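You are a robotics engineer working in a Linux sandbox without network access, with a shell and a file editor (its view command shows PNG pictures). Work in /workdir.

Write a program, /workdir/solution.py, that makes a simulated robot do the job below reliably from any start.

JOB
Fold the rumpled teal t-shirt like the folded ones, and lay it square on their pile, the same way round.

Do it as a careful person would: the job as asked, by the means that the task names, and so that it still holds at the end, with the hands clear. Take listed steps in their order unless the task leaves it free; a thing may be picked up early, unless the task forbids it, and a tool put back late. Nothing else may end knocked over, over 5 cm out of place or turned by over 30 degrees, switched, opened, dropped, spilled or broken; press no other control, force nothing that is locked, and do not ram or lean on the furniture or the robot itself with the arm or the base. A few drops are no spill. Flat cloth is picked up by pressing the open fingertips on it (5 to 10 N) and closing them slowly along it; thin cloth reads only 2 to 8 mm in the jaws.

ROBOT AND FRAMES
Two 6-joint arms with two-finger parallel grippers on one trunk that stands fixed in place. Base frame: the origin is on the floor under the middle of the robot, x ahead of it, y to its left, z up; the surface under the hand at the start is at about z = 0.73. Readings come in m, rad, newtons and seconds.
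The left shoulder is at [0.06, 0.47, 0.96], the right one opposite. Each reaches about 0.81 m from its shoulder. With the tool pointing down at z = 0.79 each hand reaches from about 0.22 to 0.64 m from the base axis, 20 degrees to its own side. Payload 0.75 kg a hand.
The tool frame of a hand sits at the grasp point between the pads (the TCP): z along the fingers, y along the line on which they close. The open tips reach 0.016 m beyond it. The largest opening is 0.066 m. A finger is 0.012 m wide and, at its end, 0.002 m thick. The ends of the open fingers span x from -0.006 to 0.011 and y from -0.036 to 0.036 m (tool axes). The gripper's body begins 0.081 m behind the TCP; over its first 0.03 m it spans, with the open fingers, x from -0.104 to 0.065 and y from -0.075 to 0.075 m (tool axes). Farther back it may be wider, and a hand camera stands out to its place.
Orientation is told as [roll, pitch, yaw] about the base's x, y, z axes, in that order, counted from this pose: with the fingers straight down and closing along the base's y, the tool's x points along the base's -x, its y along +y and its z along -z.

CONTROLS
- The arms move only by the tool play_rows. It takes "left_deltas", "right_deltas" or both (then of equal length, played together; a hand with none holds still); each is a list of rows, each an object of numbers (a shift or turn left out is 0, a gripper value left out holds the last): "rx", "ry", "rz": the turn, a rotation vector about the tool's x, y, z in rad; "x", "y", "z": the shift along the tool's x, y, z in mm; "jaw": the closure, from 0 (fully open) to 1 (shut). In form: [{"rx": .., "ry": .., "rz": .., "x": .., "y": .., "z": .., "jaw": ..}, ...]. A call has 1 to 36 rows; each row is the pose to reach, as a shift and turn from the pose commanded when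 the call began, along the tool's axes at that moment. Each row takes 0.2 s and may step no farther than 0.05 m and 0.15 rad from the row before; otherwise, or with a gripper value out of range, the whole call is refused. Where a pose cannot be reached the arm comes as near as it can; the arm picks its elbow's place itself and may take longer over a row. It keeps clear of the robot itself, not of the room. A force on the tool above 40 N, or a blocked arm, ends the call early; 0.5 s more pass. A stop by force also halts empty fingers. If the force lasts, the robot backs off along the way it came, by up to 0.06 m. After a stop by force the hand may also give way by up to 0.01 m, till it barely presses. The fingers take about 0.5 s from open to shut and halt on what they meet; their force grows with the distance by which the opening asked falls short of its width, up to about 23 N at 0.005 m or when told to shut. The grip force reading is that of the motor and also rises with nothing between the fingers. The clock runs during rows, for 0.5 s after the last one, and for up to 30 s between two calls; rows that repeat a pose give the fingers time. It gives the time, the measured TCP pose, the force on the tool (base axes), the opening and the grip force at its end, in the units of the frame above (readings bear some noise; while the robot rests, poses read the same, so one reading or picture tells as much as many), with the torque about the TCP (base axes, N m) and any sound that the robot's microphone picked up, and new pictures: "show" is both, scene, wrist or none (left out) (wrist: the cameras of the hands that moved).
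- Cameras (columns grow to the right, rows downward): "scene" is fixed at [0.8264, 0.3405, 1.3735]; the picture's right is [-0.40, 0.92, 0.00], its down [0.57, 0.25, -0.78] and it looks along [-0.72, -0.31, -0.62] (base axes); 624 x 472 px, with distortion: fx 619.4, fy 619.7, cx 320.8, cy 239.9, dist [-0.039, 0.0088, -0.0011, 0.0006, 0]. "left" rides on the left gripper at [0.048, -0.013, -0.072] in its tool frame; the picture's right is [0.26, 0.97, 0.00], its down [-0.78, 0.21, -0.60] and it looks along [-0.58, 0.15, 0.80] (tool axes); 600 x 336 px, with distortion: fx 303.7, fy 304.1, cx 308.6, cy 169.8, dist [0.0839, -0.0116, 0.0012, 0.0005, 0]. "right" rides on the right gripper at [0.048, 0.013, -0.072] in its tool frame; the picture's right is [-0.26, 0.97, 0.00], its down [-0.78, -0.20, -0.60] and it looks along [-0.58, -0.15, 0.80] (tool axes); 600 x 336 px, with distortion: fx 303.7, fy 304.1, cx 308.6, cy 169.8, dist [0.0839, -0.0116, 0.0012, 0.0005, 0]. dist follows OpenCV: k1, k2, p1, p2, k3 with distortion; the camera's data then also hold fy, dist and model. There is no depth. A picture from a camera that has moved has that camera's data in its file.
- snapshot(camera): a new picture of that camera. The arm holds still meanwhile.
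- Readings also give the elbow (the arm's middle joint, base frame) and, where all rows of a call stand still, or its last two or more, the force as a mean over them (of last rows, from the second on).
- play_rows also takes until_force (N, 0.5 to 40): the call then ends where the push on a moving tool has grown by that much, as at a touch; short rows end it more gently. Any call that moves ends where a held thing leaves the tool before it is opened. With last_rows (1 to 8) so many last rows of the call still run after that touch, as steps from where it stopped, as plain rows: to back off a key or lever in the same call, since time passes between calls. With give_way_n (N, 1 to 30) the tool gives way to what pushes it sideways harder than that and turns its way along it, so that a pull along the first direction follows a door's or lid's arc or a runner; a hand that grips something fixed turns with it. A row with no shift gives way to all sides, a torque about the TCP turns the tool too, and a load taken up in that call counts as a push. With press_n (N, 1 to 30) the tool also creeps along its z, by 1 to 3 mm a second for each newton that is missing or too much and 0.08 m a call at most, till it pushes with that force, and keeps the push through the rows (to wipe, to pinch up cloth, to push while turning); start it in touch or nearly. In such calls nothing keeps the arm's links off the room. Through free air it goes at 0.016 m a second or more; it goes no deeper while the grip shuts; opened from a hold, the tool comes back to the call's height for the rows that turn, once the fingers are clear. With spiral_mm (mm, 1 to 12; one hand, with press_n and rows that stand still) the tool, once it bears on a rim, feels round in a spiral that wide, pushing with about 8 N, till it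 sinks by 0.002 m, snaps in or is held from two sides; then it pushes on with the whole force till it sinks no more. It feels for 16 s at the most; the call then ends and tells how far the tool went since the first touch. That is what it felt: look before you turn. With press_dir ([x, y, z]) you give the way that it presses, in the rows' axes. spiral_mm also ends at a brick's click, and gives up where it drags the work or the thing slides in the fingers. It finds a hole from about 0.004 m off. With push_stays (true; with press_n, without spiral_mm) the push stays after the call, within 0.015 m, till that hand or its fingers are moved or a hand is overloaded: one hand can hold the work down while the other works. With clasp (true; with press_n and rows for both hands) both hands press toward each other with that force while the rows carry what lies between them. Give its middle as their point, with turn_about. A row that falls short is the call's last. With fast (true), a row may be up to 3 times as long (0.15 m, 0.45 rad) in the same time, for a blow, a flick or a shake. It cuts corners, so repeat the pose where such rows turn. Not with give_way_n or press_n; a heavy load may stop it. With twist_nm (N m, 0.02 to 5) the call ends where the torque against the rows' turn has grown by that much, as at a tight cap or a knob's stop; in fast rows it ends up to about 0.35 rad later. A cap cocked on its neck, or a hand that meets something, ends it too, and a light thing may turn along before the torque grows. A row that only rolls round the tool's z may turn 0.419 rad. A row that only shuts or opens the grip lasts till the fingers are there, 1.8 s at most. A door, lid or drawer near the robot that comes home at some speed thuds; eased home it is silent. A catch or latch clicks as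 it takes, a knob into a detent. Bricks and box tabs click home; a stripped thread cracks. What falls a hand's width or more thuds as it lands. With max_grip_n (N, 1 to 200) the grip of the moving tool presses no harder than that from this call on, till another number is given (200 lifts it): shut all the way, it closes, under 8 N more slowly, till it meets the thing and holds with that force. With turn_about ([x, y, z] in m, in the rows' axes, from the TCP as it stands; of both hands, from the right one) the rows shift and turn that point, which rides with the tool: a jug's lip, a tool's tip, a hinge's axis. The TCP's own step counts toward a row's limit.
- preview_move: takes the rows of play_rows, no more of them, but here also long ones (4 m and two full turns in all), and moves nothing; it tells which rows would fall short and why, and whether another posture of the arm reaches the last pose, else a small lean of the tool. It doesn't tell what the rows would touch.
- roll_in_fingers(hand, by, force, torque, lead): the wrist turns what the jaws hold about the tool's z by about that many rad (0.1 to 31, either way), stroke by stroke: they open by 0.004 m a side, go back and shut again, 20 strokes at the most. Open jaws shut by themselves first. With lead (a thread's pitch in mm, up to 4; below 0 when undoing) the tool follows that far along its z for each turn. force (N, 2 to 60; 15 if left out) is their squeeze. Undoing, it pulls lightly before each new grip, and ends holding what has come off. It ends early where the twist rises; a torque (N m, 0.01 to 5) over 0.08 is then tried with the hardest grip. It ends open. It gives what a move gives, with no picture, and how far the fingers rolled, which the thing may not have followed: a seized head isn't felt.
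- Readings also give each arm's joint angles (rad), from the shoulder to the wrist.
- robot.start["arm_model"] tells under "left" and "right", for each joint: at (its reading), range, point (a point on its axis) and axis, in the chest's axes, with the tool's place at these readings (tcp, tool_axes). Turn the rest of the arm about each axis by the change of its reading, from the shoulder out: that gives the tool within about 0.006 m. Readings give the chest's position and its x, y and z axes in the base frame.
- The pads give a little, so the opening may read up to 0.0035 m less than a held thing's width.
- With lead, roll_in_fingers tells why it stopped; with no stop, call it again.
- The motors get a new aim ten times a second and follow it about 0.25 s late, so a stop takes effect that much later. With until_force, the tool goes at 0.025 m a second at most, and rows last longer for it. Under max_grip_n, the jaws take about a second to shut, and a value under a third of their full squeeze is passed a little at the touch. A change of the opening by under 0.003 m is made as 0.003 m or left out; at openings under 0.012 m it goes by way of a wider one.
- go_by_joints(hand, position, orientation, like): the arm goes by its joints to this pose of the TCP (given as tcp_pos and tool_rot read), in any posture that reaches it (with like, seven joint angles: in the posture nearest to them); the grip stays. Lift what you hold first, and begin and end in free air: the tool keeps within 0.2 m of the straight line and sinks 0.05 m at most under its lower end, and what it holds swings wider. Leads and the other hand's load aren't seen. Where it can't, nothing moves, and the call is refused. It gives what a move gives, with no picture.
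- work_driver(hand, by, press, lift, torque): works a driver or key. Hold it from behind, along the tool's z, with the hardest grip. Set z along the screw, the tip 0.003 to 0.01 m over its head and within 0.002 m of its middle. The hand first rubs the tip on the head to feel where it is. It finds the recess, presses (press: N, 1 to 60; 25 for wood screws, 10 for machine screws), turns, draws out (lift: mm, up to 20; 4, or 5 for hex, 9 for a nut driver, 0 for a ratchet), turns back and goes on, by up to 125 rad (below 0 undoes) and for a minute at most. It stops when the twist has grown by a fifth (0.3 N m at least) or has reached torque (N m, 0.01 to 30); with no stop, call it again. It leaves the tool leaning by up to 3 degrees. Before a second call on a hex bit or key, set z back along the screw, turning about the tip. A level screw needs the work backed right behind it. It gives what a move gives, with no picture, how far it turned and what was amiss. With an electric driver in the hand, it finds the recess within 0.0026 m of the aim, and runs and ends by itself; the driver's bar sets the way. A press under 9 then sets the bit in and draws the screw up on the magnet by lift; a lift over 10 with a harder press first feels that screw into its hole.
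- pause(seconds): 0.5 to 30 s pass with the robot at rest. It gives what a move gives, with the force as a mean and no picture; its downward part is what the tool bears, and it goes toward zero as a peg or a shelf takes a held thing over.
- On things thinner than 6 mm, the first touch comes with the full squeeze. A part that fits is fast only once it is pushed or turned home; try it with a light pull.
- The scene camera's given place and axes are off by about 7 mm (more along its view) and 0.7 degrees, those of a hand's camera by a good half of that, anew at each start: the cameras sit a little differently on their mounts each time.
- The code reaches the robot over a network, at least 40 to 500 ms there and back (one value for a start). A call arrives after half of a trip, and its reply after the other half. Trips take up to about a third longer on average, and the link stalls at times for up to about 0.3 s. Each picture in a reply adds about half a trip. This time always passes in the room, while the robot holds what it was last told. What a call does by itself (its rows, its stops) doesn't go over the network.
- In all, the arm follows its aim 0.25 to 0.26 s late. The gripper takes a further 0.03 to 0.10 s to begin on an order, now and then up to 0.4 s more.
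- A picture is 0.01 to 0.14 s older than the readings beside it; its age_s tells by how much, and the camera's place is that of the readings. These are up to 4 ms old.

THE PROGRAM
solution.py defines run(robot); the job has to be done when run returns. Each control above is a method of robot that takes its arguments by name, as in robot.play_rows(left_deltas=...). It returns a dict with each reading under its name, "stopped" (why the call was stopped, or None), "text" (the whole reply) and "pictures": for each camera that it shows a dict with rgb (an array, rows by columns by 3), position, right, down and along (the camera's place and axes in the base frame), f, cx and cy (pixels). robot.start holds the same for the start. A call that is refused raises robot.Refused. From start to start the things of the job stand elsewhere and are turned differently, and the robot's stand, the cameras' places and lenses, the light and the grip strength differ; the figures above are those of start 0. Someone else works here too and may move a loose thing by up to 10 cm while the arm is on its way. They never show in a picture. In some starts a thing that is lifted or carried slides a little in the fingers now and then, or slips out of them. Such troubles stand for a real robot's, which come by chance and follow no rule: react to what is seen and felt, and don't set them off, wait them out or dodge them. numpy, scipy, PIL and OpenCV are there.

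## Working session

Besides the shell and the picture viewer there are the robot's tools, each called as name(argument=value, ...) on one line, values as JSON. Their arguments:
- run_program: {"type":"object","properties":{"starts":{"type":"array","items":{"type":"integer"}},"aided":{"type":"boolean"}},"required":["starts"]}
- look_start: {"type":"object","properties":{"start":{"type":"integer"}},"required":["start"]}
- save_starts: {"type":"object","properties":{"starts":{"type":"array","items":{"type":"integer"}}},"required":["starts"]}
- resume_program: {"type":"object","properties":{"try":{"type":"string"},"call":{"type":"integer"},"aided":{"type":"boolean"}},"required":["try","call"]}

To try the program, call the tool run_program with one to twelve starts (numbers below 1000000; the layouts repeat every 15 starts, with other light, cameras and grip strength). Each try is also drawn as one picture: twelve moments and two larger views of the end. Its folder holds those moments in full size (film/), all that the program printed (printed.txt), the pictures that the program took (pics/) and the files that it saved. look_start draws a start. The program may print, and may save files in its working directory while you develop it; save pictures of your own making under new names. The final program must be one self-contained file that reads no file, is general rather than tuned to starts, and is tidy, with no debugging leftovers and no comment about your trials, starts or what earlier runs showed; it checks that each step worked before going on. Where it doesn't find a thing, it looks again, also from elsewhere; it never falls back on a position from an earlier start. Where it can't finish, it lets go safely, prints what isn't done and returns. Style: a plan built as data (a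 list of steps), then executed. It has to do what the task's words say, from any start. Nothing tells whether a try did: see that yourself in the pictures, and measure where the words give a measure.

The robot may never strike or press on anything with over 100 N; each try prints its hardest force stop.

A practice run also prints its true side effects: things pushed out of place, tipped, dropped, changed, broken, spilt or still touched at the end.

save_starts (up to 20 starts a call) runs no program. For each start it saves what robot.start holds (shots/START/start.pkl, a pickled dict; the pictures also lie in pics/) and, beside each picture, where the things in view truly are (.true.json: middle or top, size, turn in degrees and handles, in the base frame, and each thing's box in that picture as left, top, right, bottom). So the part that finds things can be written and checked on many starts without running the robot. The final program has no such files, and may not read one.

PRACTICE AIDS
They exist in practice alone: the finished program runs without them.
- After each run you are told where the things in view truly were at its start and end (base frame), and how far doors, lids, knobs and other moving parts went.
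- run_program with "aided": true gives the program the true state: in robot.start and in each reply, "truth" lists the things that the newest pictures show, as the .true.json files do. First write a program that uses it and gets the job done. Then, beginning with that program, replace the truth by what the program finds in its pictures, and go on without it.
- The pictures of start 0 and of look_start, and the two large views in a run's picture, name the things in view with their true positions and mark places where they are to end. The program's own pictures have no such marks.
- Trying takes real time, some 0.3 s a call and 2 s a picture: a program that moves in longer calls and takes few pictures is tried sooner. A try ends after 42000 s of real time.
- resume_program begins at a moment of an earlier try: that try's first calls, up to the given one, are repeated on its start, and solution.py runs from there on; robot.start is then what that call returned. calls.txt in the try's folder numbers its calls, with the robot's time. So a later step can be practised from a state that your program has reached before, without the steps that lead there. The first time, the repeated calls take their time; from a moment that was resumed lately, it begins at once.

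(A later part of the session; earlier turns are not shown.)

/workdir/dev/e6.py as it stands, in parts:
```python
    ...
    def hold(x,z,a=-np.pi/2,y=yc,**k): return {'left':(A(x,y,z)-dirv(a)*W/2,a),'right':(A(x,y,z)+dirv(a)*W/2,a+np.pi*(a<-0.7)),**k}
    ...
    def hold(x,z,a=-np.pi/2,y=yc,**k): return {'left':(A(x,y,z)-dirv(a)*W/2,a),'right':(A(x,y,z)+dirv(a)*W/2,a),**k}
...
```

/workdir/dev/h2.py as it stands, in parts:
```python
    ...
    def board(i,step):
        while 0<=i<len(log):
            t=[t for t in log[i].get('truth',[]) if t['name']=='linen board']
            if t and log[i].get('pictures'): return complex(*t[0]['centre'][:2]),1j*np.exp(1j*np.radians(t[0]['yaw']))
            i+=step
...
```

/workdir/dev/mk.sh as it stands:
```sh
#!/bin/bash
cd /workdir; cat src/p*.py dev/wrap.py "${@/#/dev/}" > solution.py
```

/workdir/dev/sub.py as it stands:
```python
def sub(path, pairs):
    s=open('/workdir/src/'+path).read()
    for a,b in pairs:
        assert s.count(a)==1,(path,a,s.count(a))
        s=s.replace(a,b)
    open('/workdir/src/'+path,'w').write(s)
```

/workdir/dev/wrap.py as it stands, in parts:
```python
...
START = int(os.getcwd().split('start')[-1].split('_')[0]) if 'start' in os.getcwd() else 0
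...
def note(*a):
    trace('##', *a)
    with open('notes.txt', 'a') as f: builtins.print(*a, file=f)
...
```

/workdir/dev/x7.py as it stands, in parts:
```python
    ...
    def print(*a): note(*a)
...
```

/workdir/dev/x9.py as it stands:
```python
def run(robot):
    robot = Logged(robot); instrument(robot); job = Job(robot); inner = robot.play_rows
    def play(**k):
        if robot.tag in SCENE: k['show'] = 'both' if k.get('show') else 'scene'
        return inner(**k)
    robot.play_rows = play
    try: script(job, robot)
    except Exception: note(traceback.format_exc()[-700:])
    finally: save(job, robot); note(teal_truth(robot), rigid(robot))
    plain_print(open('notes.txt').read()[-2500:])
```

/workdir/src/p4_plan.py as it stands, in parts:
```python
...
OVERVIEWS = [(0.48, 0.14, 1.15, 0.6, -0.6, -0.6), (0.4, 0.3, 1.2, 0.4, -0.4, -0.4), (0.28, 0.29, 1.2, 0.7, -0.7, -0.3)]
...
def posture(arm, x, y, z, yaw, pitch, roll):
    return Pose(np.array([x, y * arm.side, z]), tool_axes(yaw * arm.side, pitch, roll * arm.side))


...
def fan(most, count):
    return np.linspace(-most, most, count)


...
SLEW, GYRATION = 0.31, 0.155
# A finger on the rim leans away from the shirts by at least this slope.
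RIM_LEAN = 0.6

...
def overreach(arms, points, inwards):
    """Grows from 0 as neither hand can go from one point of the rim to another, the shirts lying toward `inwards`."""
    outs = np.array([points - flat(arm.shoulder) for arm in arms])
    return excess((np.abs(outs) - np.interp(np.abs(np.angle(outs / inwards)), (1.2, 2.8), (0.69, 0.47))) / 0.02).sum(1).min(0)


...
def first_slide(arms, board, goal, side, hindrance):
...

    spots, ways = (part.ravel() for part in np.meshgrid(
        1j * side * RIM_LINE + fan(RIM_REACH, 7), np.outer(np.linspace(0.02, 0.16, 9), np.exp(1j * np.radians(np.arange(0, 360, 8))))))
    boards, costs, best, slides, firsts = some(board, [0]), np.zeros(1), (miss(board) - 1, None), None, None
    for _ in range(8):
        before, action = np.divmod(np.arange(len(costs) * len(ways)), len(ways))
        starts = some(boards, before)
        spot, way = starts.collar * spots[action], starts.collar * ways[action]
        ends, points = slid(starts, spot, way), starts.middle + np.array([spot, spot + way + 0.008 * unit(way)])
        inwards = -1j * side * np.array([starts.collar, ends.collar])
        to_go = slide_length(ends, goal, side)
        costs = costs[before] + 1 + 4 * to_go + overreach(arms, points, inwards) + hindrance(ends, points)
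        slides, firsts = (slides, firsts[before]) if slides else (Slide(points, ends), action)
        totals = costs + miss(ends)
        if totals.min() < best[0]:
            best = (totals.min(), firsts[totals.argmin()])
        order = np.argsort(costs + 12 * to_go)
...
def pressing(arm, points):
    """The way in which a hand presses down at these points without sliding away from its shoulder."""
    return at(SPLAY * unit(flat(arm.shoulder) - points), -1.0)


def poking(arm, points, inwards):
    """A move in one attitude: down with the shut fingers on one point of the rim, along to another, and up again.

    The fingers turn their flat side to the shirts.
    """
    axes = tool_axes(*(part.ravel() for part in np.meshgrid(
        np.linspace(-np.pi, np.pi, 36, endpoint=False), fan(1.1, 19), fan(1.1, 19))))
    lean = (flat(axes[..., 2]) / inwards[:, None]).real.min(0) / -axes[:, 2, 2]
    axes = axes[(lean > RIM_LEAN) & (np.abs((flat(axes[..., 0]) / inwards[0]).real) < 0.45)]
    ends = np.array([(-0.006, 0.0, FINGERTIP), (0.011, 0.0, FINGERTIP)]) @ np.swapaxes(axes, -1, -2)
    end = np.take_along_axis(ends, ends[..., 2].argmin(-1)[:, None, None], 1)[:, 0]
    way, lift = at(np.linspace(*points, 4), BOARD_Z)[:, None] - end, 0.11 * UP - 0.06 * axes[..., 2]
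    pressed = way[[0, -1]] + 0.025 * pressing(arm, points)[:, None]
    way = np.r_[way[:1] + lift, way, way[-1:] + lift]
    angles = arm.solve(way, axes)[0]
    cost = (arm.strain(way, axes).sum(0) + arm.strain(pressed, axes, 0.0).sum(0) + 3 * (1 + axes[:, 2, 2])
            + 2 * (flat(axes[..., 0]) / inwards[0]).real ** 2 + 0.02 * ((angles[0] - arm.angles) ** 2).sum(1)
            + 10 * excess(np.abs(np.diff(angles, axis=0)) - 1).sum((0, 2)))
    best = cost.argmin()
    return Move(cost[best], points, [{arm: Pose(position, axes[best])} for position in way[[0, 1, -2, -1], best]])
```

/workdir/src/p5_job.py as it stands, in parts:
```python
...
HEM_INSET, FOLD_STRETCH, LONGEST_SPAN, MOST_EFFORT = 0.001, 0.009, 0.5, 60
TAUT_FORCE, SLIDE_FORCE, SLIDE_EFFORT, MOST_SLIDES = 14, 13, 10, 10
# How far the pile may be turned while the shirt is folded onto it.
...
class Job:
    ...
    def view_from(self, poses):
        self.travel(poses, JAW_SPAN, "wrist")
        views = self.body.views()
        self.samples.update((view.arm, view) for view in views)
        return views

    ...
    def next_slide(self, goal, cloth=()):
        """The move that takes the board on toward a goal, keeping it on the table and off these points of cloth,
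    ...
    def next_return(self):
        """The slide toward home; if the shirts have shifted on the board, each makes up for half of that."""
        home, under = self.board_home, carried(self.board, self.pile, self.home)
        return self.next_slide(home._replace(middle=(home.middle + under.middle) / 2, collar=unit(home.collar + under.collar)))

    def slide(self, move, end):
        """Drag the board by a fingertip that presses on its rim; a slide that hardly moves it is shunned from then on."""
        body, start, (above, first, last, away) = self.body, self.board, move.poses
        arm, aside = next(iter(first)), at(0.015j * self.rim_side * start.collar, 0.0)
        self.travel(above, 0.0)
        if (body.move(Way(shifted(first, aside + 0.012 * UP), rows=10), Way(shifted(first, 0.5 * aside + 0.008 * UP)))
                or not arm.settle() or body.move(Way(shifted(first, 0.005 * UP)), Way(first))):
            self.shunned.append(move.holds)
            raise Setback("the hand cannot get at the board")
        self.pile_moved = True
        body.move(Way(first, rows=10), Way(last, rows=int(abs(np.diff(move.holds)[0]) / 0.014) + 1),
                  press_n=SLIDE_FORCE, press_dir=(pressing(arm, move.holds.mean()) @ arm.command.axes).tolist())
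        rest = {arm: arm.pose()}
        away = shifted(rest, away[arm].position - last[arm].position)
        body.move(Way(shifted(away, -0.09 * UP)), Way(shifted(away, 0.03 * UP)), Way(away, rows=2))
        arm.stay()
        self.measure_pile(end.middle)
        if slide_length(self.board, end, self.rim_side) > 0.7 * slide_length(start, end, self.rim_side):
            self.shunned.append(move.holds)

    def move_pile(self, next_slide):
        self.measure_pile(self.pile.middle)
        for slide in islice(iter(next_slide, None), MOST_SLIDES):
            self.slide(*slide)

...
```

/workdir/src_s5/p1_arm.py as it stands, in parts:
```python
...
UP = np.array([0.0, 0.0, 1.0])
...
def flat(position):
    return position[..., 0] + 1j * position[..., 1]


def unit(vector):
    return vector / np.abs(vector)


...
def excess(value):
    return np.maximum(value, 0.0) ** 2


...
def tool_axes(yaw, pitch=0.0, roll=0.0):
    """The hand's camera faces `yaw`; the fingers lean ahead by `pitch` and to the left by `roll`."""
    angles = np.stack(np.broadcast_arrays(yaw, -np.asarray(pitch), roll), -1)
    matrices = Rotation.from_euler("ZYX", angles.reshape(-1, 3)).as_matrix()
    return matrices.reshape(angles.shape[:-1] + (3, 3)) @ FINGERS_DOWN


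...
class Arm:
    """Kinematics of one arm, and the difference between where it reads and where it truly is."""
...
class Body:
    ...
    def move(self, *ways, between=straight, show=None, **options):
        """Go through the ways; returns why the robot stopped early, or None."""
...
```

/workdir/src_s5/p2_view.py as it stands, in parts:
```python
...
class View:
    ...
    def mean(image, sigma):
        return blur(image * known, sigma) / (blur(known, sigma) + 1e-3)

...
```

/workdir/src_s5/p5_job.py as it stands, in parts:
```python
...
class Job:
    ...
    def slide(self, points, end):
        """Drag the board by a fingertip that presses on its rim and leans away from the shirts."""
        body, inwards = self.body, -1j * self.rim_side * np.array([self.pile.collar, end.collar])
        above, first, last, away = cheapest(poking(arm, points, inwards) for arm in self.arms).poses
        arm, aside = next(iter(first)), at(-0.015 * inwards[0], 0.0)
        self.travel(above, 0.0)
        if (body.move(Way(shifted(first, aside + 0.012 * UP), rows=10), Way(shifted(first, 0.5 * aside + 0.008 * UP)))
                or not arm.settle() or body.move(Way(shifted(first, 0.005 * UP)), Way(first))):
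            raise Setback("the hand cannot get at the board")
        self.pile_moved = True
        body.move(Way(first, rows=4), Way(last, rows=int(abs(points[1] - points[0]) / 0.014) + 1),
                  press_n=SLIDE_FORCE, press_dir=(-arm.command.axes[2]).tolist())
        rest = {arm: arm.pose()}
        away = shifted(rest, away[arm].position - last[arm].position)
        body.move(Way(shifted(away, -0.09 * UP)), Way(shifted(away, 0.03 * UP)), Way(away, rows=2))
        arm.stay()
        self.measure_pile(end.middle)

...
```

```bash
cd /workdir; python dev/h3.py 032 2>&1 | cut -c1-215
```

```text
105
  7 r  (  -5  108   8) (  -5   96  -0) ( -89  197  -9) | way  -78  129 | board   -1    1   0 | shirt   -5   -5 >   -4   -6   1 | z  0.56 -0.49 x -0.77 -0.02 F [20.4, -1.2, 12.1]
 17 r  ( -76  107   0) ( -69   95   1) ( -57   84  -0) | way  -41   69 | board  -54   67   2 | shirt   -4   -6 >   -5   -7   0 | z  0.28 -0.54 x -0.91  0.11 F [16.2, 4.6, 15.0]
 25 r  (  63  104   4) (  64   95   0) (  29  171  -8) | way  -16  167 | board    0    0   0 | shirt   -5   -7 >   -4   -7   0 | z  0.50 -0.57 x -0.77  0.05 F [-9.5, -4.6, 4.6]
 35 r  (  26  111   7) (  30   98  -0) (  46   78  -1) | way  -64  155 | board  -45  144  23 | shirt   -4   -7 >   -5   -8   0 | z  0.47 -0.50 x -0.85 -0.02 F [14.8, 3.3, 17.4]
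 43 r  ( -41  108   2) ( -36   98   1) ( -26   61  -1) | way  -18 -167 | board   -5 -114  13 | shirt   -5   -8 >   -3  -28   5 | z  0.16 -0.58 x -0.86  0.32 F [-15.0, -2.4, 21.6]
 51 r  (  99  109   3) ( 102   95  -0) ( 103   74  -0) | way   75  150 | board   81  128  15 | shirt   -3  -28 >   -3  -28   4 | z -0.18 -0.58 x  0.92  0.19 F [5.8, -9.3, 20.8]
 59 r  (   3  101  13) (   1   95   1) (   5   73  -1) | way  -51  -37 | board  -35  -15   4 | shirt   -3  -28 >   -3  -28   4 | z -0.10 -0.60 x -0.89 -0.31 F [-2.5, 8.0, 14.2]
 67 r  ( -34  107   5) ( -32   96  -1) ( -31   76  -1) | way   -3  -28 | board    5   -3   4 | shirt   -3  -28 >   -3  -28   5 | z -0.17 -0.57 x -0.90 -0.25 F [-14.6, -6.5, 24.3]
 76 r  (  33  109   5) (  37   97   0) (  39   82  -0) | way   -7  -27 | board   -4   -9   0 | shirt   -3  -28 >   -2  -29   5 | z -0.21 -0.55 x  0.92  0.18 F [-13.0, -7.3, 20.5]
 87 r  (  97  108   3) ( 102   99  -1) ( 107   61  -1) | way  -83 -146 | board  -85  -77 -13 | shirt   -2  -29 >   -3  -30   4 | z -0.19 -0.56 x -0.91 -0.19 F [-16.8, -7.5, 19.8]
 95 r  ( -99  103  10) (-101   94  -0) ( -97   72  -1) | way  126   82 | board   83   67 -17 | shirt   -3  -30 >   -3  -30   4 | z -0.19 -0.59 x -0.91 -0.19 F [6.8, -8.4, 20.0]
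103 r  (  93  107   1) (  99   96   0) ( 127   53  -1) | way  -83 -146 | board -103  -80  -3 | shirt   -3  -30 >   -3  -31   4 | z  0.30 -0.60 x -0.82  0.23 F [-14.3, -2.1, 20.9]
111 r  (  98  106  11) (  98   97   0) ( 132   65  -1) | way   -9  -98 | board  -39  -34  -7 | shirt   -3  -31 >   -2  -30   4 | z  0.33 -0.59 x -0.83  0.19 F [-17.0, -4.2, 20.7]
119 r  ( -35  105   9) ( -35   94  -0) (  -6   58  -1) | way  122  -52 | board   77  -22  -5 | shirt   -2  -30 >   -3  -30   4 | z  0.16 -0.66 x -0.76  0.40 F [-16.5, -12.5, 22.7]
127 r  (-104  105   7) (-102   95   1) (-100   86  -1) | way    1   45 | board  -20   28  -8 | shirt   -3  -30 >   -2  -31   3 | z -0.24 -0.55 x -0.94 -0.08 F [17.1, 4.1, 15.3]
135 r  ( -38  107   8) ( -35   96   0) (  -7   74  -1) | way   54  -60 | board   27  -29   0 | shirt   -2  -31 >   -2  -31   3 | z  0.32 -0.59 x -0.83  0.20 F [-16.7, -7.6, 20.9]
143 r  (  -2  106  13) (  -3   96  -0) (  21   64  -1) | way   26  -37 | board    0    0   0 | shirt   -2  -31 >   -2  -39   0 | z  0.52 -0.54 x -0.77  0.04 F [-9.2, -5.8, 21.0]
151 r  ( -72  108   6) ( -67   96   0) ( -42   75  -1) | way   31  -34 | board    8   -4   2 | shirt   -2  -39 >   -3  -39   0 | z  0.31 -0.52 x -0.91  0.06 F [-18.1, -8.1, 22.1]
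159 r  ( -36  106  12) ( -34   95   0) ( -28   85  -0) | way  -79   58 | board  -65   66  10 | shirt   -3  -39 >   -2  -40  -1 | z  0.32 -0.55 x -0.90  0.08 F [12.4, 6.8, 13.2]
107
  7 r  ( -98  106  11) (-100   94   0) (-105   95  -1) | way   25  166 | board  -33  110 -30 | shirt   -5   -5 >   -5   -5   2 | z -0.22 -0.53 x -0.92 -0.16 F [-4.9, -15.9, 25.8]
 15 r  ( -39  103   8) ( -35   95   1) ( -33   96  -1) | way   34  110 | board   26   95  -4 | shirt   -5   -5 >   -4  -10   1 | z  0.34 -0.54 x -0.86  0.15 F [-16.5, -15.1, 27.0]
 26 r  (-105  104  11) (-104   93  -0) ( -99   92  -1) | way   53 -159 | board   84  -83  32 | shirt   -4  -10 >   -5  -13   5 | z  0.28 -0.47 x -0.92  0.10 F [6.7, 12.4, 14.3]
109
  7 r  ( -99  102   7) ( -96   92   2) ( -79   80   2) | way  -64  155 | board  -92  142 -10 | shirt   -6   -4 >   -3   -6   2 | z  0.32 -0.58 x -0.83  0.21 F [15.0, 0.4, 16.1]
 15 r  ( -97  100   6) ( -98   90   1) ( -96   94   1) | way  -18  149 | board  -56  101 -20 | shirt   -3   -6 >   -4   -7   2 | z -0.24 -0.53 x -0.93 -0.10 F [-0.8, -13.2, 18.5]
 23 r  (  36  103  15) (  37   94   3) (  63   37   1) | way   28  -56 | board    0    0   0 | shirt   -4   -7 >  -13  -47 -19 | z  0.52 -0.50 x -0.77  0.06 F [6.7, 9.2, 17.3]
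 31 r  ( -28  103  10) ( -31   95   2) ( -20   96   1) | way    9  -45 | board    2  -37   2 | shirt  -13  -47 >  -14  -47 -19 | z  0.34 -0.47 x -0.91  0.04 F [2.4, 14.4, 16.8]
 39 r  ( -92  102  10) ( -95   94   2) ( -87   96   2) | way  -10   97 | board  -39   61 -14 | shirt  -14  -47 >  -13  -48 -19 | z  0.21 -0.55 x -0.89  0.24 F [-1.7, -13.8, 18.2]
 47 r  ( -99  100   6) ( -97   94   2) ( -93   95   2) | way    8   45 | board    1   23  -5 | shirt  -13  -48 >  -13  -48 -19 | z  0.23 -0.53 x -0.90  0.20 F [-8.5, -19.5, 20.8]
 58 r  (   3  105  13) (   2   94   1) ( -82  126  -6) | way -118   61 | board   -6    1   1 | shirt  -13  -48 >  -12  -47 -19 | z  0.56 -0.45 x -0.78 -0.02 F [8.4, -20.1, 22.9]
 66 r  (-103  100   6) (-100   94   2) ( -93   91   1) | way  115 -123 | board  105 -112   0 | shirt  -12  -47 >  -12  -47 -18 | z  0.29 -0.48 x -0.92  0.12 F [-1.5, 8.1, 18.3]
 74 r  (  38  104   5) (  36   98   0) ( -50  187  -7) | way -105  131 | board   -1   -0   1 | shirt  -12  -47 >  -13  -47 -19 | z  0.55 -0.47 x -0.67  0.24 F [-3.2, -23.3, 19.3]
 82 r  (   7  107   8) (   4  100   1) ( -99  173  -7) | way -121  117 | board    0    0   0 | shirt  -13  -47 >  -13  -47 -19 | z  0.53 -0.49 x -0.79  0.00 F [5.4, -22.7, 19.3]
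 90 r  ( -95   98   9) ( -97   91   2) ( -85   94   1) | way  117  -95 | board   91  -93  -5 | shirt  -13  -47 >  -13  -47 -19 | z  0.28 -0.49 x -0.91  0.13 F [-16.0, -0.1, 20.1]
 98 r  ( -28  104  11) ( -30   96   1) ( -17   90   1) | way -137   98 | board -121   90  10 | shirt  -13  -47 >  -12  -47 -19 | z  0.49 -0.47 x -0.75  0.20 F [13.5, 0.7, 16.6]
106 r  (   6  102   7) (   6   93   1) ( -14  134  -7) | way  -62  156 | board   -0   -1   0 | shirt  -12  -47 >  -12  -47 -19 | z  0.61 -0.50 x -0.48  0.39 F [1.8, 11.9, 0.1]
114 r  ( -90  102   8) ( -95   94   2) ( -88   95   2) | way   76  -62 | board   58  -61  -2 | shirt  -12  -47 >  -14  -47 -19 | z  0.24 -0.51 x -0.90  0.21 F [-13.9, 0.1, 21.4]
122 r  (  40  100  13) (  37   94   1) ( -11  145  -7) | way  -83  146 | board   -0   -1  -1 | shirt  -14  -47 >  -13  -48 -19 | z  0.61 -0.50 x -0.46  0.40 F [1.8, 8.4, 1.0]
130 r  (   0  101  10) (   2   92   1) (  16   82   1) | way -124  113 | board -108  105  11 | shirt  -13  -48 >  -12  -48 -19 | z  0.46 -0.48 x -0.85 -0.00 F [11.9, -0.8, 17.1]
110
  7 r  ( -55  107  12) ( -58   94   1) ( -60   97   0) | way  -41  163 | board  -52  138  -8 | shirt   -5   -5 >   -5   -6   1 | z -0.23 -0.53 x -0.93 -0.15 F [-2.6, -15.4, 23.5]
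 15 r  ( -61  102   7) ( -59   93   1) ( -59   96   1) | way   66  135 | board   47  110 -11 | shirt   -5   -6 >   -4   -6   2 | z  0.07 -0.59 x -0.99  0.05 F [-12.4, -18.7, 26.4]
 23 r  ( 100  108   9) ( 103   98  -0) ( 112  100  -1) | way  -22  -40 | board  -28  -36  -1 | shirt   -4   -6 >   -7   -8   1 | z  0.53 -0.44 x -0.79  0.05 F [12.5, 13.9, 16.0]
 31 l  ( -93  105  10) ( -92   95   6) ( -80  134  -9) | way   89   99 | board    0    0   0 | shirt   -7   -8 >   -4  -12   1 | z  0.12 -0.72 x -0.65  0.46 F [-3.6, 8.8, 4.9]
 41 r  ( -26  101   4) ( -27   95  -0) ( -26   97  -0) | way   19   60 | board   14   46  -3 | shirt   -4  -12 >   -4  -12   1 | z  0.39 -0.53 x -0.76  0.29 F [-12.3, -17.1, 24.8]
 49 r  (  71  104   5) (  73   93  -1) ( 113   45  -1) | way   42  -47 | board    0    0   0 | shirt   -4  -12 >  -11  -32 -16 | z  0.51 -0.52 x -0.68  0.24 F [7.7, 8.4, 17.5]
 57 l  ( -97  105   6) ( -91   93   1) ( -67   66  -1) | way   62   52 | board   10   59  -6 | shirt  -11  -32 >  -10  -32 -16 | z  0.27 -0.62 x -0.82  0.25 F [-15.1, 7.6, 20.2]
 67 l  ( -28  108   8) ( -27   95   1) (   2   56  -1) | way  -82 -105 | board  -81  -42  13 | shirt  -10  -32 >   -4  -31 -15 | z  0.48 -0.50 x -0.84 -0.04 F [14.0, -2.3, 18.1]
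 77 l  ( -60  107   3) ( -58   96   0) (  71  101  -1) | way  133   -1 | board    0   -1   0 | shirt   -4  -31 >   -4  -30 -15 | z  0.26 -0.68 x -0.84  0.19 F [-9.2, 9.3, 19.9]
 87 r  (   7   97   0) (   7   92  -1) ( 126   37  -1) | way  122  -53 | board    0    0   0 | shirt   -4  -30 >   -4  -30 -15 | z  0.48 -0.60 x -0.69  0.20 F [3.9, 7.3, 18.0]
100 r  ( -30  101   8) ( -29   94   0) ( -28   88   1) | way    7 -168 | board   25 -148  11 | shirt   -4  -30 >    3  -29 -23 | z  0.20 -0.51 x -0.90  0.24 F [4.6, 14.2, 10.9]
108 r  ( -23  101   9) ( -21   93   0) ( -22   88   0) | way  -29  -94 | board  -12  -79  10 | shirt    3  -29 >   12  -29 -26 | z -0.35 -0.53 x -0.93  0.10 F [8.2, 12.2, 8.1]
112
  7 r  (-102  108   8) (-101   98   0) (-160  211  -8) | way  -62  156 | board  -16   21  -3 | shirt   -5   -5 >   -4   -6   2 | z  0.20 -0.56 x -0.88  0.25 F [16.9, -3.1, 12.0]
 16 r  ( -41  106   1) ( -34   95   1) (-115  219  -9) | way  -85  145 | board   -4    6   1 | shirt   -4   -6 >   -3   -8   1 | z  0.23 -0.55 x -0.90  0.20 F [16.8, -3.2, 14.9]
 26 r  (-106  106   3) (-103   94  -1) (-163  203  -9) | way  -64  155 | board  -19   21  -3 | shirt   -3   -8 >   -2   -9   1 | z -0.25 -0.53 x -0.93 -0.09 F [18.3, 0.0, 14.0]
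 36 r  (-108  102   6) (-105   93  -1) (-160  195  -9) | way  -66  155 | board  -22   25  -3 | shirt   -2   -9 >   -2  -10   1 | z -0.21 -0.54 x -0.93 -0.13 F [17.5, -0.6, 11.8]
 44 r  (-102  102   7) (-103   95  -1) (-155  184  -9) | way  -62  156 | board  -25   33  -5 | shirt   -2  -10 >   -1  -11   2 | z -0.20 -0.55 x -0.92 -0.18 F [16.5, -4.5, 12.9]
 52 r  (-106  103   7) (-106   94  -1) (-151  207  -9) | way  -43  162 | board  -12   14  -4 | shirt   -1  -11 >   -1  -11   1 | z -0.24 -0.53 x -0.93 -0.09 F [11.8, -7.4, 17.5]
 60 r  ( -40  103   4) ( -37   93  -0) ( -47  163  -9) | way  -16  150 | board   -3   50   2 | shirt   -1  -11 >   -1  -13   1 | z  0.33 -0.57 x -0.86  0.15 F [-0.2, -19.9, 20.6]
 68 r  (-101  102   7) (-104   91  -1) (-138  134  -9) | way  -58  139 | board  -48   57 -10 | shirt   -1  -13 >    1  -15   2 | z -0.23 -0.53 x -0.93 -0.13 F [9.1, -4.6, 12.2]
 76 r  (-104  101  11) (-103   94  -0) (-101  100  -1) | way  -15   61 | board  -27   31  -7 | shirt    1  -15 >    1  -15   2 | z  0.25 -0.53 x -0.91  0.16 F [-1.7, -13.3, 18.9]
 84 r  (  30  102   8) (  31   90  -1) (  52   80  -1) | way   54  -59 | board   24  -38  -2 | shirt    1  -15 >    2  -20  -2 | z  0.33 -0.55 x -0.84  0.19 F [-15.1, -3.5, 20.4]
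 95 r  (-101  101  18) (-104   91  -1) ( -86   64  -1) | way   75 -150 | board   70  -83  19 | shirt    2  -20 >    5  -34   6 | z  0.26 -0.51 x -0.90  0.17 F [-12.1, 1.9, 20.6]
104 r  (-105  104   8) (-102   95  -1) ( -73   66  -2) | way   83 -125 | board   62  -82   4 | shirt    5  -34 >    5  -33   6 | z  0.26 -0.53 x  0.91 -0.15 F [-15.1, 0.6, 21.0]
112 r  (  61  104   1) (  66   91   1) (  64  115  -9) | way   20   60 | board    0    0   0 | shirt    5  -33 >    5  -33   6 | z  0.51 -0.56 x -0.69  0.19 F [-6.2, -18.3, 21.0]
121 r  (  -7  107   7) (  -3   94   1) (   4  116  -7) | way   64   96 | board   -1   -7   0 | shirt    5  -33 >    5  -31   6 | z  0.40 -0.60 x -0.77  0.19 F [4.4, 1.8, -0.3]
130 r  (-103  101  11) (-103   94  -1) (-102   75  -1) | way  -32  -55 | board  -15  -20   4 | shirt    5  -31 >    5  -30   6 | z -0.13 -0.56 x -0.91 -0.26 F [10.0, 12.0, 16.3]
138 r  ( -39  104  10) ( -35   96  -0) (  -3  122  -9) | way   88   74 | board   29   27  -4 | shirt    5  -30 >    5  -31   7 | z  0.23 -0.62 x -0.82  0.29 F [-14.4, -15.6, 17.9]
147 r  ( -40  104   5) ( -36   93   0) ( -49   65  -1) | way  -79  -58 | board  -44  -13   6 | shirt    5  -31 >    6  -31   6 | z  0.35 -0.50 x -0.91  0.03 F [9.7, 10.7, 15.5]
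155 r  (  -5  101  -0) (  -2   95   1) (  18  116  -9) | way  102   85 | board   48   51  -8 | shirt    6  -31 >    6  -33   7 | z  0.21 -0.62 x -0.82  0.31 F [-22.3, -18.8, 23.2]
164 r  (-106  103   7) (-104   91   1) ( -74   74  -1) | way   54  -59 | board   27  -32   1 | shirt    6  -33 >    5  -32   7 | z  0.25 -0.54 x -0.90  0.18 F [-17.1, -2.9, 20.9]
172 r  (-105  105   8) (-104   96   0) ( -74   77  -2) | way   35  -29 | board    4   -4   0 | shirt    5  -32 >    5  -32   7 | z  0.24 -0.54 x  0.90 -0.20 F [-16.7, -4.0, 21.6]
113
  7 r  ( -29  105  16) ( -32   93   1) ( -23   91  -1) | way   64   96 | board   44   84  -5 | shirt   -5   -5 >   -4   -7   2 | z  0.44 -0.54 x -0.79  0.14 F [-12.1, -19.2, 22.9]
 15 l  ( -94  103   5) ( -96   92  -1) ( -86   76  -1) | way   19  114 | board  -40   91 -25 | shirt   -4   -7 >   -4   -8   1 | z -0.16 -0.57 x -0.91 -0.22 F [6.9, -16.8, 14.6]
 25 l  (-100  104   7) ( -99   93  -1) ( -83   61  -1) | way    5 -150 | board   15  -73  19 | shirt   -4   -8 >   -5  -11   4 | z  0.29 -0.53 x -0.90  0.12 F [-3.0, 17.4, 20.8]
 35 l  ( -34  101   7) ( -30   94   0) (  -6   54  -2) | way   94   27 | board   49   55  -1 | shirt   -5  -11 >   -5  -11   4 | z  0.25 -0.62 x -0.82  0.28 F [-16.5, 10.5, 22.8]
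 45 l  (   2  104  11) (   4   94   1) (  34   62  -2) | way   20  -41 | board   -4    0   4 | shirt   -5  -11 >   -5  -11   3 | z  0.40 -0.55 x -0.85  0.08 F [-11.6, 19.0, 22.1]
 55 l  (  75  104  12) (  70   92  -1) (  92   62  -2) | way  -65  -47 | board  -61  -11   7 | shirt   -5  -11 >   -5  -11   3 | z  0.47 -0.51 x -0.85 -0.03 F [17.6, -8.9, 16.5]
 65 l  ( -29  103   4) ( -32   95   0) (  77   69  -1) | way  111  -32 | board    0    0   0 | shirt   -5  -11 >   -5  -28  -4 | z  0.10 -0.73 x -0.76  0.38 F [-8.7, 9.9, 20.2]
 75 l  ( -97  103   9) ( -96   93   1) ( -67  123 -10) | way   68   43 | board    1    1  -1 | shirt   -5  -28 >   -4  -28  -4 | z -0.55 -0.47 x  0.69  0.21 F [-23.9, 1.4, 19.1]
 85 l  (  36  104  11) (  36   92  -0) (  46   64  -1) | way  -33  -32 | board  -24    5   4 | shirt   -4  -28 >   -5  -29  -4 | z -0.17 -0.58 x -0.92 -0.21 F [1.9, 10.4, 19.0]
 95 r  ( -30  101   9) ( -31   93   0) ( -31   92  -0) | way   22 -131 | board   23 -121   1 | shirt   -5  -29 >   -5  -29  -4 | z  0.25 -0.49 x -0.91  0.19 F [2.7, 16.9, 14.2]
106 r  ( -31  103   9) ( -33   92  -1) ( -32   90  -1) | way   12  -25 | board    5  -13   0 | shirt   -5  -29 >   -6  -29  -4 | z -0.25 -0.49 x -0.93 -0.12 F [2.6, 17.9, 17.1]
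```

```bash
cd /workdir; for s in 110 113; do echo == $s; cut -c1-150 runs/032_start$s/notes.txt; done; grep -h "stopped\|hand out" runs/032_start*/trace.txt | cut -c1-330
```

```text
== 110
  [3] 0min A 0.028
    pile (0.385-0.512j) 2 b[0.383, -0.508]-89 o[0.378, -0.513]-88
    [7] slide r1 sh0 (-0.067+0.092j) (-0.041+0.163j) -> (0.335-0.36j) -8
    pile (0.33-0.375j) -5 b[0.329, -0.371]-97 o[0.323, -0.376]-96
    [15] slide r2 sh0 (-0.067+0.092j) (0.066+0.135j) -> (0.375-0.264j) -27
    pile (0.389-0.269j) -16 b[0.389, -0.268]-108 o[0.383, -0.272]-106
    [23] slide r1 sh0 (0.1+0.092j) (-0.023-0.039j) -> (0.367-0.288j) -19
    pile (0.348-0.295j) -17 b[0.351, -0.293]-109 o[0.342, -0.298]-108
    [31] slide l1 sh0 (-0.1+0.092j) (0.089+0.099j) -> (0.416-0.247j) -41
    pile (0.349-0.301j) -17 b[0.351, -0.293]-109 o[0.343, -0.303]-108
    [41] slide r1 sh1 (-0.033+0.092j) (0.019+0.06j) -> (0.38-0.249j) -25
    pile (0.376-0.261j) -20 b[0.379, -0.254]-112 o[0.371, -0.264]-111
    [49] slide r1 sh1 (0.067+0.092j) (0.042-0.047j) -> (0.395-0.287j) -32
    pile (0.363-0.276j) -38 b[0.379, -0.254]-112 o[0.357, -0.28]-128
    [57] slide l1 sh2 (-0.1+0.092j) (0.062+0.052j) -> (0.424-0.242j) -35
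    pile (0.39-0.224j) -43 b[0.41, -0.203]-118 o[0.386, -0.227]-134
    [67] slide l1 sh3 (-0.033+0.092j) (-0.082-0.105j) -> (0.338-0.252j) -7
    pile (0.313-0.228j) -30 b[0.319, -0.202]-105 o[0.307, -0.231]-120
    [77] slide l5 sh3 (-0.067+0.092j) (0.133-0j) -> (0.407-0.241j) -36
    pile (0.313-0.229j) -30 b[0.319, -0.203]-105 o[0.307, -0.231]-120
    [87] slide r4 sh5 0.092j (0.122-0.054j) -> (0.391-0.265j) -37
    pile (0.315-0.23j) -28 b[0.319, -0.203]-105 o[0.307, -0.231]-120
BACK
    pile (0.313-0.229j) -30 b[0.319, -0.203]-105 o[0.307, -0.231]-120
    [100] slide r2 sh6 (-0.033+0.092j) (0.006-0.168j) -> (0.31-0.355j) -3
    pile (0.314-0.379j) -27 b[0.305, -0.352]-94 o[0.306, -0.381]-117
    [108] slide r2 sh7 (-0.033+0.092j) (-0.024-0.095j) -> (0.297-0.432j) 3
    pile (0.312-0.458j) -20 b[0.288, -0.43]-84 o[0.303, -0.458]-110
^
  File "solution.py", line 1673, in return_pile
    self.move_pile(self.next_return)
    ~~~~~~~~~~~~~~^^^^^^^^^^^^^^^^^^
  File "solution.py", line 1667, in move_pile
    self.slide(*slide)
    ~~~~~~~~~~^^^^^^^^
  File "solution.py", line 1791, in outer
    try: return inner(job, *a, **k)
                ~~~~~^^^^^^^^^^^^^^
  File "solution.py", line 1660, in slide
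    self.measure_pile(end.middle)
    ~~~~~~~~~~~~~~~~~^^^^^^^^^^^^
  File "solution.py", line 1791, in outer
    try: return inner(job, *a, **k)
                ~~~~~^^^^^^^^^^^^^^
  File "solution.py", line 1275, in measure_pile
    raise Setback("the pile cannot be made out")
<run_path>.Setback: the pile cannot be made out

{'centre': [0.396, 0.058, 0.755], 'corners': [[0.288, 0.092, 0.733], [0.304, -0.015, 0.735], [0.505, -0.02, 0.736], [0.498, 0.085, 0.732]], 'top_z': 0
== 113
  [3] 0min A 0.027
    pile (0.37-0.309j) 2 b[0.375, -0.305]-90 o[0.37, -0.31]-89
    [7] slide r1 sh0 (-0.033+0.092j) (0.065+0.096j) -> (0.414-0.22j) -14
    pile (0.415-0.227j) -3 b[0.419, -0.221]-95 o[0.414, -0.228]-93
    [15] slide l1 sh0 (-0.1+0.092j) (0.02+0.114j) -> (0.42-0.137j) -20
    pile (0.381-0.129j) -29 b[0.387, -0.127]-120 o[0.379, -0.132]-119
    [25] slide l1 sh1 (-0.1+0.092j) (0.005-0.15j) -> (0.367-0.228j) -8
    pile (0.357-0.206j) -7 b[0.363, -0.198]-101 o[0.356, -0.208]-97
    [35] slide l2 sh1 (-0.033+0.092j) (0.094+0.027j) -> (0.427-0.19j) -28
    pile (0.415-0.161j) -7 b[0.422, -0.153]-102 o[0.415, -0.163]-98
    [45] slide l2 sh2 0.092j (0.02-0.041j) -> (0.43-0.188j) -15
    pile (0.413-0.159j) -6 b[0.418, -0.152]-98 o[0.412, -0.162]-95
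    [55] slide l1 sh3 (0.067+0.092j) (-0.065-0.047j) -> (0.364-0.191j) -3
    pile (0.352-0.164j) 3 b[0.356, -0.154]-91 o[0.351, -0.165]-88
    [65] slide l2 sh3 (-0.033+0.092j) (0.111-0.032j) -> (0.431-0.189j) -19
    pile (0.35-0.183j) -5 b[0.356, -0.154]-91 o[0.351, -0.182]-95
    [75] slide l1 sh4 (-0.1+0.092j) (0.068+0.043j) -> (0.396-0.135j) -14
    pile (0.352-0.181j) -5 b[0.357, -0.153]-92 o[0.352, -0.181]-96
    [85] slide l1 sh5 (0.033+0.092j) (-0.033-0.032j) -> (0.336-0.18j) 1
    pile (0.33-0.175j) -2 b[0.333, -0.147]-88 o[0.329, -0.176]-92
    [95] slide r4 sh6 (-0.033+0.092j) (0.023-0.131j) -> (0.368-0.266j) 6
    pile (0.359-0.296j) 0 b[0.36, -0.267]-87 o[0.357, -0.296]-91
BACK
    pile (0.359-0.296j) -1 b[0.36, -0.267]-87 o[0.357, -0.296]-91
    [106] slide r1 sh6 (-0.033+0.092j) (0.012-0.025j) -> (0.373-0.284j) 3
    pile (0.364-0.308j) -1 b[0.366, -0.28]-87 o[0.362, -0.309]-91
home True
{'centre': [0.351, 0.192, 0.762], 'corners': [[0.24, 0.217, 0.734], [0.426, 0.089, 0.739], [0.458, 0.173, 0.732], [0.258, 0.271, 0.733]], 'top_z': 0.8
[28]  n=23 t=101.8 real=266 r:[ 0.51  -0.014  0.756] e=[ 53.502 -73.282 -14.087] F=[-9.5, -4.6, 4.6] w=0.0 stopped:stopped in row 23 (right hand): the arm was blocked (hand on something outside); the commanded pose is now the measured one stops so far:1 stopped in row 23 (right hand):the arm was blocked (hand on something outsid
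[109] return_pile n=23 t=422.5 real=1996 r:[ 0.477 -0.084  0.757] e=[  50.53  -106.136   -9.627] F=[1.8, 11.9, 0.1] w=0.0004 stopped:stopped in row 20 (right hand): the force on the tool passed its limit at 40 N (the readings are from after the stop); the commanded pose is now the measured one stops so far:1, the hardest at 40 N
[125] return_pile n=22 t=487.0 real=2191 r:[ 0.559 -0.148  0.757] e=[ 43.207 -93.516  -3.325] F=[1.8, 8.4, 1.0] w=0.0 stopped:stopped in row 22 (right hand): the arm was blocked (hand on something outside); the commanded pose is now the measured one stops so far:2, the hardest at 40 N stopped in row 22 (right hand):the arm was b
[35]  n=20 t=124.6 real=386 l:[ 0.416 -0.103  0.756] e=[-85.871 -31.632  -5.86 ] F=[-3.6, 8.8, 4.9] w=0.0 stopped:stopped in row 20 (left hand): the arm was blocked (hand on something outside); the commanded pose is now the measured one stops so far:1 stopped in row 20 (left hand):the arm was blocked (hand on something outside);
[124] return_pile n=19 t=459.7 real=1541 r:[ 0.646 -0.195  0.756] e=[ -6.417 -97.946  -8.161] F=[4.4, 1.8, -0.3] w=0.0 stopped:stopped in row 14 (right hand): the force on the tool passed its limit at 40 N (the readings are from after the stop); the commanded pose is now the measured one stops so far:1, the hardest at 40 N stopp
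```

```bash
cd /workdir; cat > /tmp/e.py <<'E'
exec(open('/workdir/dev/sub.py').read())
sub('p4_plan.py',[('''# A finger on the rim leans away from the shirts by at least this slope.
RIM_LEAN = 0.6''','''# A finger on the rim leans away from the shirts by at least this slope; tilted too far, its tip has no hold.
RIM_LEAN, MOST_TILT = 0.38, 0.68'''),
('''    axes = tool_axes(*(part.ravel() for part in np.meshgrid(
        np.linspace(-np.pi, np.pi, 36, endpoint=False), fan(1.1, 19), fan(1.1, 19))))
''','''    axes = tool_axes(*(part.ravel() for part in np.meshgrid(
        np.linspace(-np.pi, np.pi, 36, endpoint=False), fan(MOST_TILT, 19), fan(MOST_TILT, 19))))
'''),
('''    axes = axes[(lean > RIM_LEAN) & (np.abs((flat(axes[..., 0]) / inwards[0]).real) < 0.45)]''','''    axes = axes[(lean > RIM_LEAN) & (-axes[:, 2, 2] > np.cos(MOST_TILT))]'''),
('''+ 3 * (1 + axes[:, 2, 2])
            + 2 * (flat(axes[..., 0]) / inwards[0]).real ** 2''','''+ 12 * (1 + axes[:, 2, 2])
            + 6 * (flat(axes[..., 0]) / inwards[0]).real ** 2'''),
('''    pressed = way[[0, -1]] + 0.025 * pressing(arm, points)[:, None]
''','''    pressed = way[[0, -1]] - 0.02 * UP
'''),
('''spot + way + 0.008 * unit(way)''','''spot + way + 0.015 * unit(way)'''),
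])
sub('p5_job.py',[('''press_dir=(pressing(arm, move.holds.mean()) @ arm.command.axes).tolist())''','''press_dir=(-arm.command.axes[2]).tolist())'''),
('''/ 0.014) + 1),''','''/ SLIDE_STEP) + 1),'''),
('''TAUT_FORCE, SLIDE_FORCE, SLIDE_EFFORT, MOST_SLIDES = 14, 13, 10, 10''','''TAUT_FORCE, SLIDE_FORCE, SLIDE_STEP, SLIDE_EFFORT, MOST_SLIDES = 14, 10, 0.014, 10, 10''')])
E
python /tmp/e.py; cat > dev/i4.py <<'E'
exec(open('/workdir/dev/f0.py').read())
a=Arm('right',-1); a.angles=np.zeros(6)
for phi in np.arange(0,3.2,0.4):
    row=[]
    for d in np.arange(0.42,0.74,0.02):
        p=flat(a.shoulder)+d*np.exp(0.5j); m=poking(a,np.array([p,p]),np.exp(0.5j-1j*phi)*np.ones(2)); row.append('%5.1f'%min(m.effort,99))
    print('%.1f'%phi,*row)
print('   ',*['%5.2f'%d for d in np.arange(0.42,0.74,0.02)])
E
python dev/i4.py; ls runs/032_start107/film
```

```text
0.0   1.8   1.7   1.6   1.5   1.4   1.3   1.1   1.0   1.0   1.0   1.0   1.0   1.3   2.1   5.1  30.7
0.4   1.1   1.1   1.1   1.0   1.0   1.0   1.0   1.0   1.0   1.0   1.0   1.0   1.3   2.1   4.5  30.4
0.8   1.0   1.0   1.0   1.0   0.9   0.9   0.9   0.9   0.9   0.9   1.0   1.2   1.5   2.2   5.1  31.5
1.2   1.0   0.9   0.9   0.9   0.9   0.9   0.9   0.9   0.9   1.0   1.2   1.4   2.0   2.6   8.8  42.9
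1.6   1.0   1.0   1.0   1.0   1.0   1.0   1.0   1.0   1.1   1.2   1.5   2.1   3.3   9.5  32.6  99.0
2.0   1.0   1.0   1.0   1.0   1.0   1.0   1.1   1.3   1.5   1.8   2.9   9.7  39.3  99.0  99.0  99.0
2.4   1.0   1.0   1.0   1.0   1.2   1.4   2.1   2.7   3.7  22.8  99.0  99.0  99.0  99.0  99.0  99.0
2.8   1.0   1.0   1.0   1.3   2.2   3.6   9.4  48.4  99.0  99.0  99.0  99.0  99.0  99.0  99.0  99.0
     0.42  0.44  0.46  0.48  0.50  0.52  0.54  0.56  0.58  0.60  0.62  0.64  0.66  0.68  0.70  0.72
00_0s.png
01_12s.png
02_20s.png
03_39s.png
04_63s.png
05_79s.png
06_87s.png
07_105s.png
08_120s.png
09_135s.png
10_144s.png
11_158s.png
```

```bash
cd /workdir; cat > /tmp/e.py <<'E'
exec(open('/workdir/dev/sub.py').read())
sub('p4_plan.py',[('''    return excess((np.abs(outs) - np.interp(np.abs(np.angle(outs / inwards)), (1.2, 2.8), (0.69, 0.47))) / 0.02).sum(1).min(0)''',
'''    reach = np.interp(np.abs(np.angle(outs / inwards)), (1.2, 2.0, 3.0), (0.66, 0.595, 0.475))
    return excess((np.abs(outs) - reach) / 0.016).sum(1).min(0)''')])
E
python /tmp/e.py; rm -rf /tmp/variant*; cat > dev/y.py <<'E'
SCENE = ()
def script(job, robot):
    global SLIDE_FORCE, SLIDE_STEP, MOST_SLIDES
    for k in range(9):
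        try: os.mkdir(f'/tmp/variant{k}'); break
        except OSError: pass
    SLIDE_FORCE, SLIDE_STEP = [(10, 0.014), (16, 0.014), (23, 0.014), (10, 0.006), (16, 0.006), (6, 0.01)][k]
    note('variant', SLIDE_FORCE, SLIDE_STEP); MOST_SLIDES = 2
    job.view_from({a: posture(a, *OVERVIEWS[-1]) for a in job.arms})
    job.move_pile(lambda: job.next_slide(job.board._replace(middle=0.48-0.2j, collar=np.exp(1j * np.radians(-20)))))
E
sed -i 's/read()\[-2500:\]/read()[-100:]/' dev/x9.py; bash dev/mk.sh x7.py x9.py y.py
```

```text
(no output)
```

run_program(starts=[112,112,112,112,112,112], aided=true)

```text
start 112: the program ran to its end; ended at 73 s after 20 calls; force stops 0; side effects: pile board was pushed out of place; picture: runs/033_start112/film.png
truly, at the start (base frame, m): small teal t-shirt middle [0.47, -0.016, 0.762], its own corners (two of the hem, then the upper outer ends) [[0.445, -0.091, 0.731], [0.464, -0.021, 0.731], [0.58, -0.005, 0.731], [0.378, -0.039, 0.731]], the middle of its top edge [0.521, 0.054, 0.735], 21% lying open
truly, at the end (base frame, m): small teal t-shirt middle [0.47, -0.016, 0.762], its own corners (two of the hem, then the upper outer ends) [[0.445, -0.091, 0.731], [0.464, -0.021, 0.731], [0.58, -0.005, 0.731], [0.378, -0.039, 0.731]], the middle of its top edge [0.521, 0.054, 0.735], 21% lying open
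047, 0.733]], 'top_z': 0.841, 'neck': [0.521, 0.054, 0.735]} b[0.607, -0.333]-68 o[0.61, -0.342]-66
```

```bash
cd /workdir; cut -c1-150 runs/033_start112/notes.txt; python dev/h3.py 033 2>&1 | cut -c1-215
```

```text
variant 10 0.014
    pile (0.775-0.379j) 48 b[0.781, -0.368]-44 o[0.781, -0.375]-43
    [5] slide r1 sh0 (-0.1+0.092j) (-0.066+0.162j) -> (0.629-0.331j) 35
    pile (0.695-0.369j) 37 b[0.698, -0.359]-55 o[0.699, -0.366]-53
    [13] slide r1 sh0 (-0.1+0.092j) (-0.066+0.162j) -> (0.556-0.297j) 25
    pile (0.604-0.344j) 24 b[0.607, -0.333]-68 o[0.61, -0.342]-66
{'centre': [0.47, -0.016, 0.762], 'corners': [[0.386, -0.092, 0.734], [0.597, -0.013, 0.738], [0.546, 0.061, 0.732], [0.351, -0.047, 0.733]], 'top_z':
112
  5 r  (-119  108   7) (-118   95   0) (-152  145  -8) | way  -64  163 | board  -51   66 -11 | shirt   -5   -5 >   -3   -6   2 | z  0.05 -0.38 x -1.00 -0.07 F [17.2, 0.4, 9.5]
 13 r  (-107  104   2) (-102   92   0) (-147  131  -8) | way  -66  162 | board  -60   73 -13 | shirt   -3   -6 >   -1   -9   2 | z  0.04 -0.39 x -1.00 -0.09 F [16.4, -0.3, 9.5]
```

```bash
cd /workdir; cat > dev/y.py <<'E'
SCENE = ()
GOALS = {105: (0.57-0.14j, 110), 109: (0.45-0.24j, -18), 112: (0.45-0.24j, -20), 113: (0.43-0.16j, -30), 106: (0.43-0.22j, -45), 110: (0.42-0.27j, -45)}
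def script(job, robot):
    global MOST_SLIDES
    MOST_SLIDES = 4; c, a = GOALS[START]
    variants = iter([(16, 0.014), (16, 0.007), (22, 0.014), (16, 0.028)])
    job.view_from({a: posture(a, *OVERVIEWS[-1]) for a in job.arms})
    def nxt():
        global SLIDE_FORCE, SLIDE_STEP
        SLIDE_FORCE, SLIDE_STEP = next(variants)
        return job.next_slide(job.board._replace(middle=c, collar=np.exp(1j * np.radians(a)))) or job.next_return()
    job.move_pile(nxt)
E
bash dev/mk.sh x7.py x9.py y.py
```

```text
(no output)
```

run_program(starts=[112,105,113], aided=true)

```text
start 112: the program ran to its end; ended at 147 s after 40 calls; force stops 1, the hardest at 40 N; side effects: pile board was pushed out of place; picture: runs/034_start112/film.png
truly, at the start (base frame, m): small teal t-shirt middle [0.47, -0.016, 0.762], its own corners (two of the hem, then the upper outer ends) [[0.445, -0.091, 0.731], [0.464, -0.021, 0.731], [0.58, -0.005, 0.731], [0.378, -0.039, 0.731]], the middle of its top edge [0.521, 0.054, 0.735], 21% lying open
truly, at the end (base frame, m): small teal t-shirt middle [0.469, -0.015, 0.761], its own corners (two of the hem, then the upper outer ends) [[0.446, -0.091, 0.731], [0.464, -0.021, 0.731], [0.58, -0.005, 0.731], [0.378, -0.039, 0.731]], the middle of its top edge [0.521, 0.054, 0.735], 21% lying open; folded orange t-shirt middle [0.603, -0.278, 0.769], turned -69.0 degrees
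047, 0.733]], 'top_z': 0.84, 'neck': [0.521, 0.054, 0.735]} b[0.599, -0.267]-71 o[0.603, -0.278]-69

start 105: the program ran to its end; ended at 138 s after 36 calls; force stops 0; side effects: pile board was pushed out of place; picture: runs/034_start105/film.png
truly, at the start (base frame, m): small teal t-shirt middle [0.417, 0.136, 0.762], its own corners (two of the hem, then the upper outer ends) [[0.346, 0.1, 0.731], [0.409, 0.137, 0.731], [0.502, 0.066, 0.731], [0.335, 0.184, 0.731]], the middle of its top edge [0.503, 0.15, 0.735], 20% lying open
truly, at the end (base frame, m): small teal t-shirt middle [0.417, 0.136, 0.762], its own corners (two of the hem, then the upper outer ends) [[0.346, 0.1, 0.731], [0.409, 0.137, 0.731], [0.502, 0.066, 0.731], [0.335, 0.184, 0.731]], the middle of its top edge [0.503, 0.15, 0.735], 20% lying open; folded orange t-shirt middle [0.672, -0.12, 0.769], turned -2.0 degrees; linen board middle [0.653, -0.121, 0.734], turned -2.0 degrees; folded yellow t-shirt middle [0.668, -0.114, 0.748], turned -4.0 degrees
 0.198, 0.733]], 'top_z': 0.841, 'neck': [0.503, 0.15, 0.735]} b[0.653, -0.121]-2 o[0.672, -0.12]-2

start 113: the program ran to its end; ended at 146 s after 42 calls; force stops 0; side effects: pile board was pushed out of place; picture: runs/034_start113/film.png
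truly, at the start (base frame, m): small teal t-shirt middle [0.351, 0.192, 0.762], its own corners (two of the hem, then the upper outer ends) [[0.275, 0.168, 0.731], [0.343, 0.194, 0.731], [0.422, 0.108, 0.731], [0.279, 0.253, 0.731]], the middle of its top edge [0.437, 0.19, 0.735], 21% lying open; folded orange t-shirt middle [0.37, -0.31, 0.769], turned -89.0 degrees; folded yellow t-shirt middle [0.38, -0.305, 0.748], turned -91.0 degrees; linen board middle [0.375, -0.305, 0.734], turned -90.0 degrees
truly, at the end (base frame, m): small teal t-shirt middle [0.351, 0.192, 0.762], its own corners (two of the hem, then the upper outer ends) [[0.275, 0.168, 0.731], [0.343, 0.194, 0.731], [0.422, 0.108, 0.731], [0.279, 0.253, 0.731]], the middle of its top edge [0.437, 0.19, 0.735], 21% lying open; folded orange t-shirt middle [0.427, -0.158, 0.769], turned -115.0 degrees; folded yellow t-shirt middle [0.436, -0.154, 0.748], turned -118.0 degrees; linen board middle [0.434, -0.152, 0.734], turned -117.0 degrees
1, 0.733]], 'top_z': 0.841, 'neck': [0.437, 0.19, 0.735]} b[0.434, -0.152]-117 o[0.427, -0.158]-115
```

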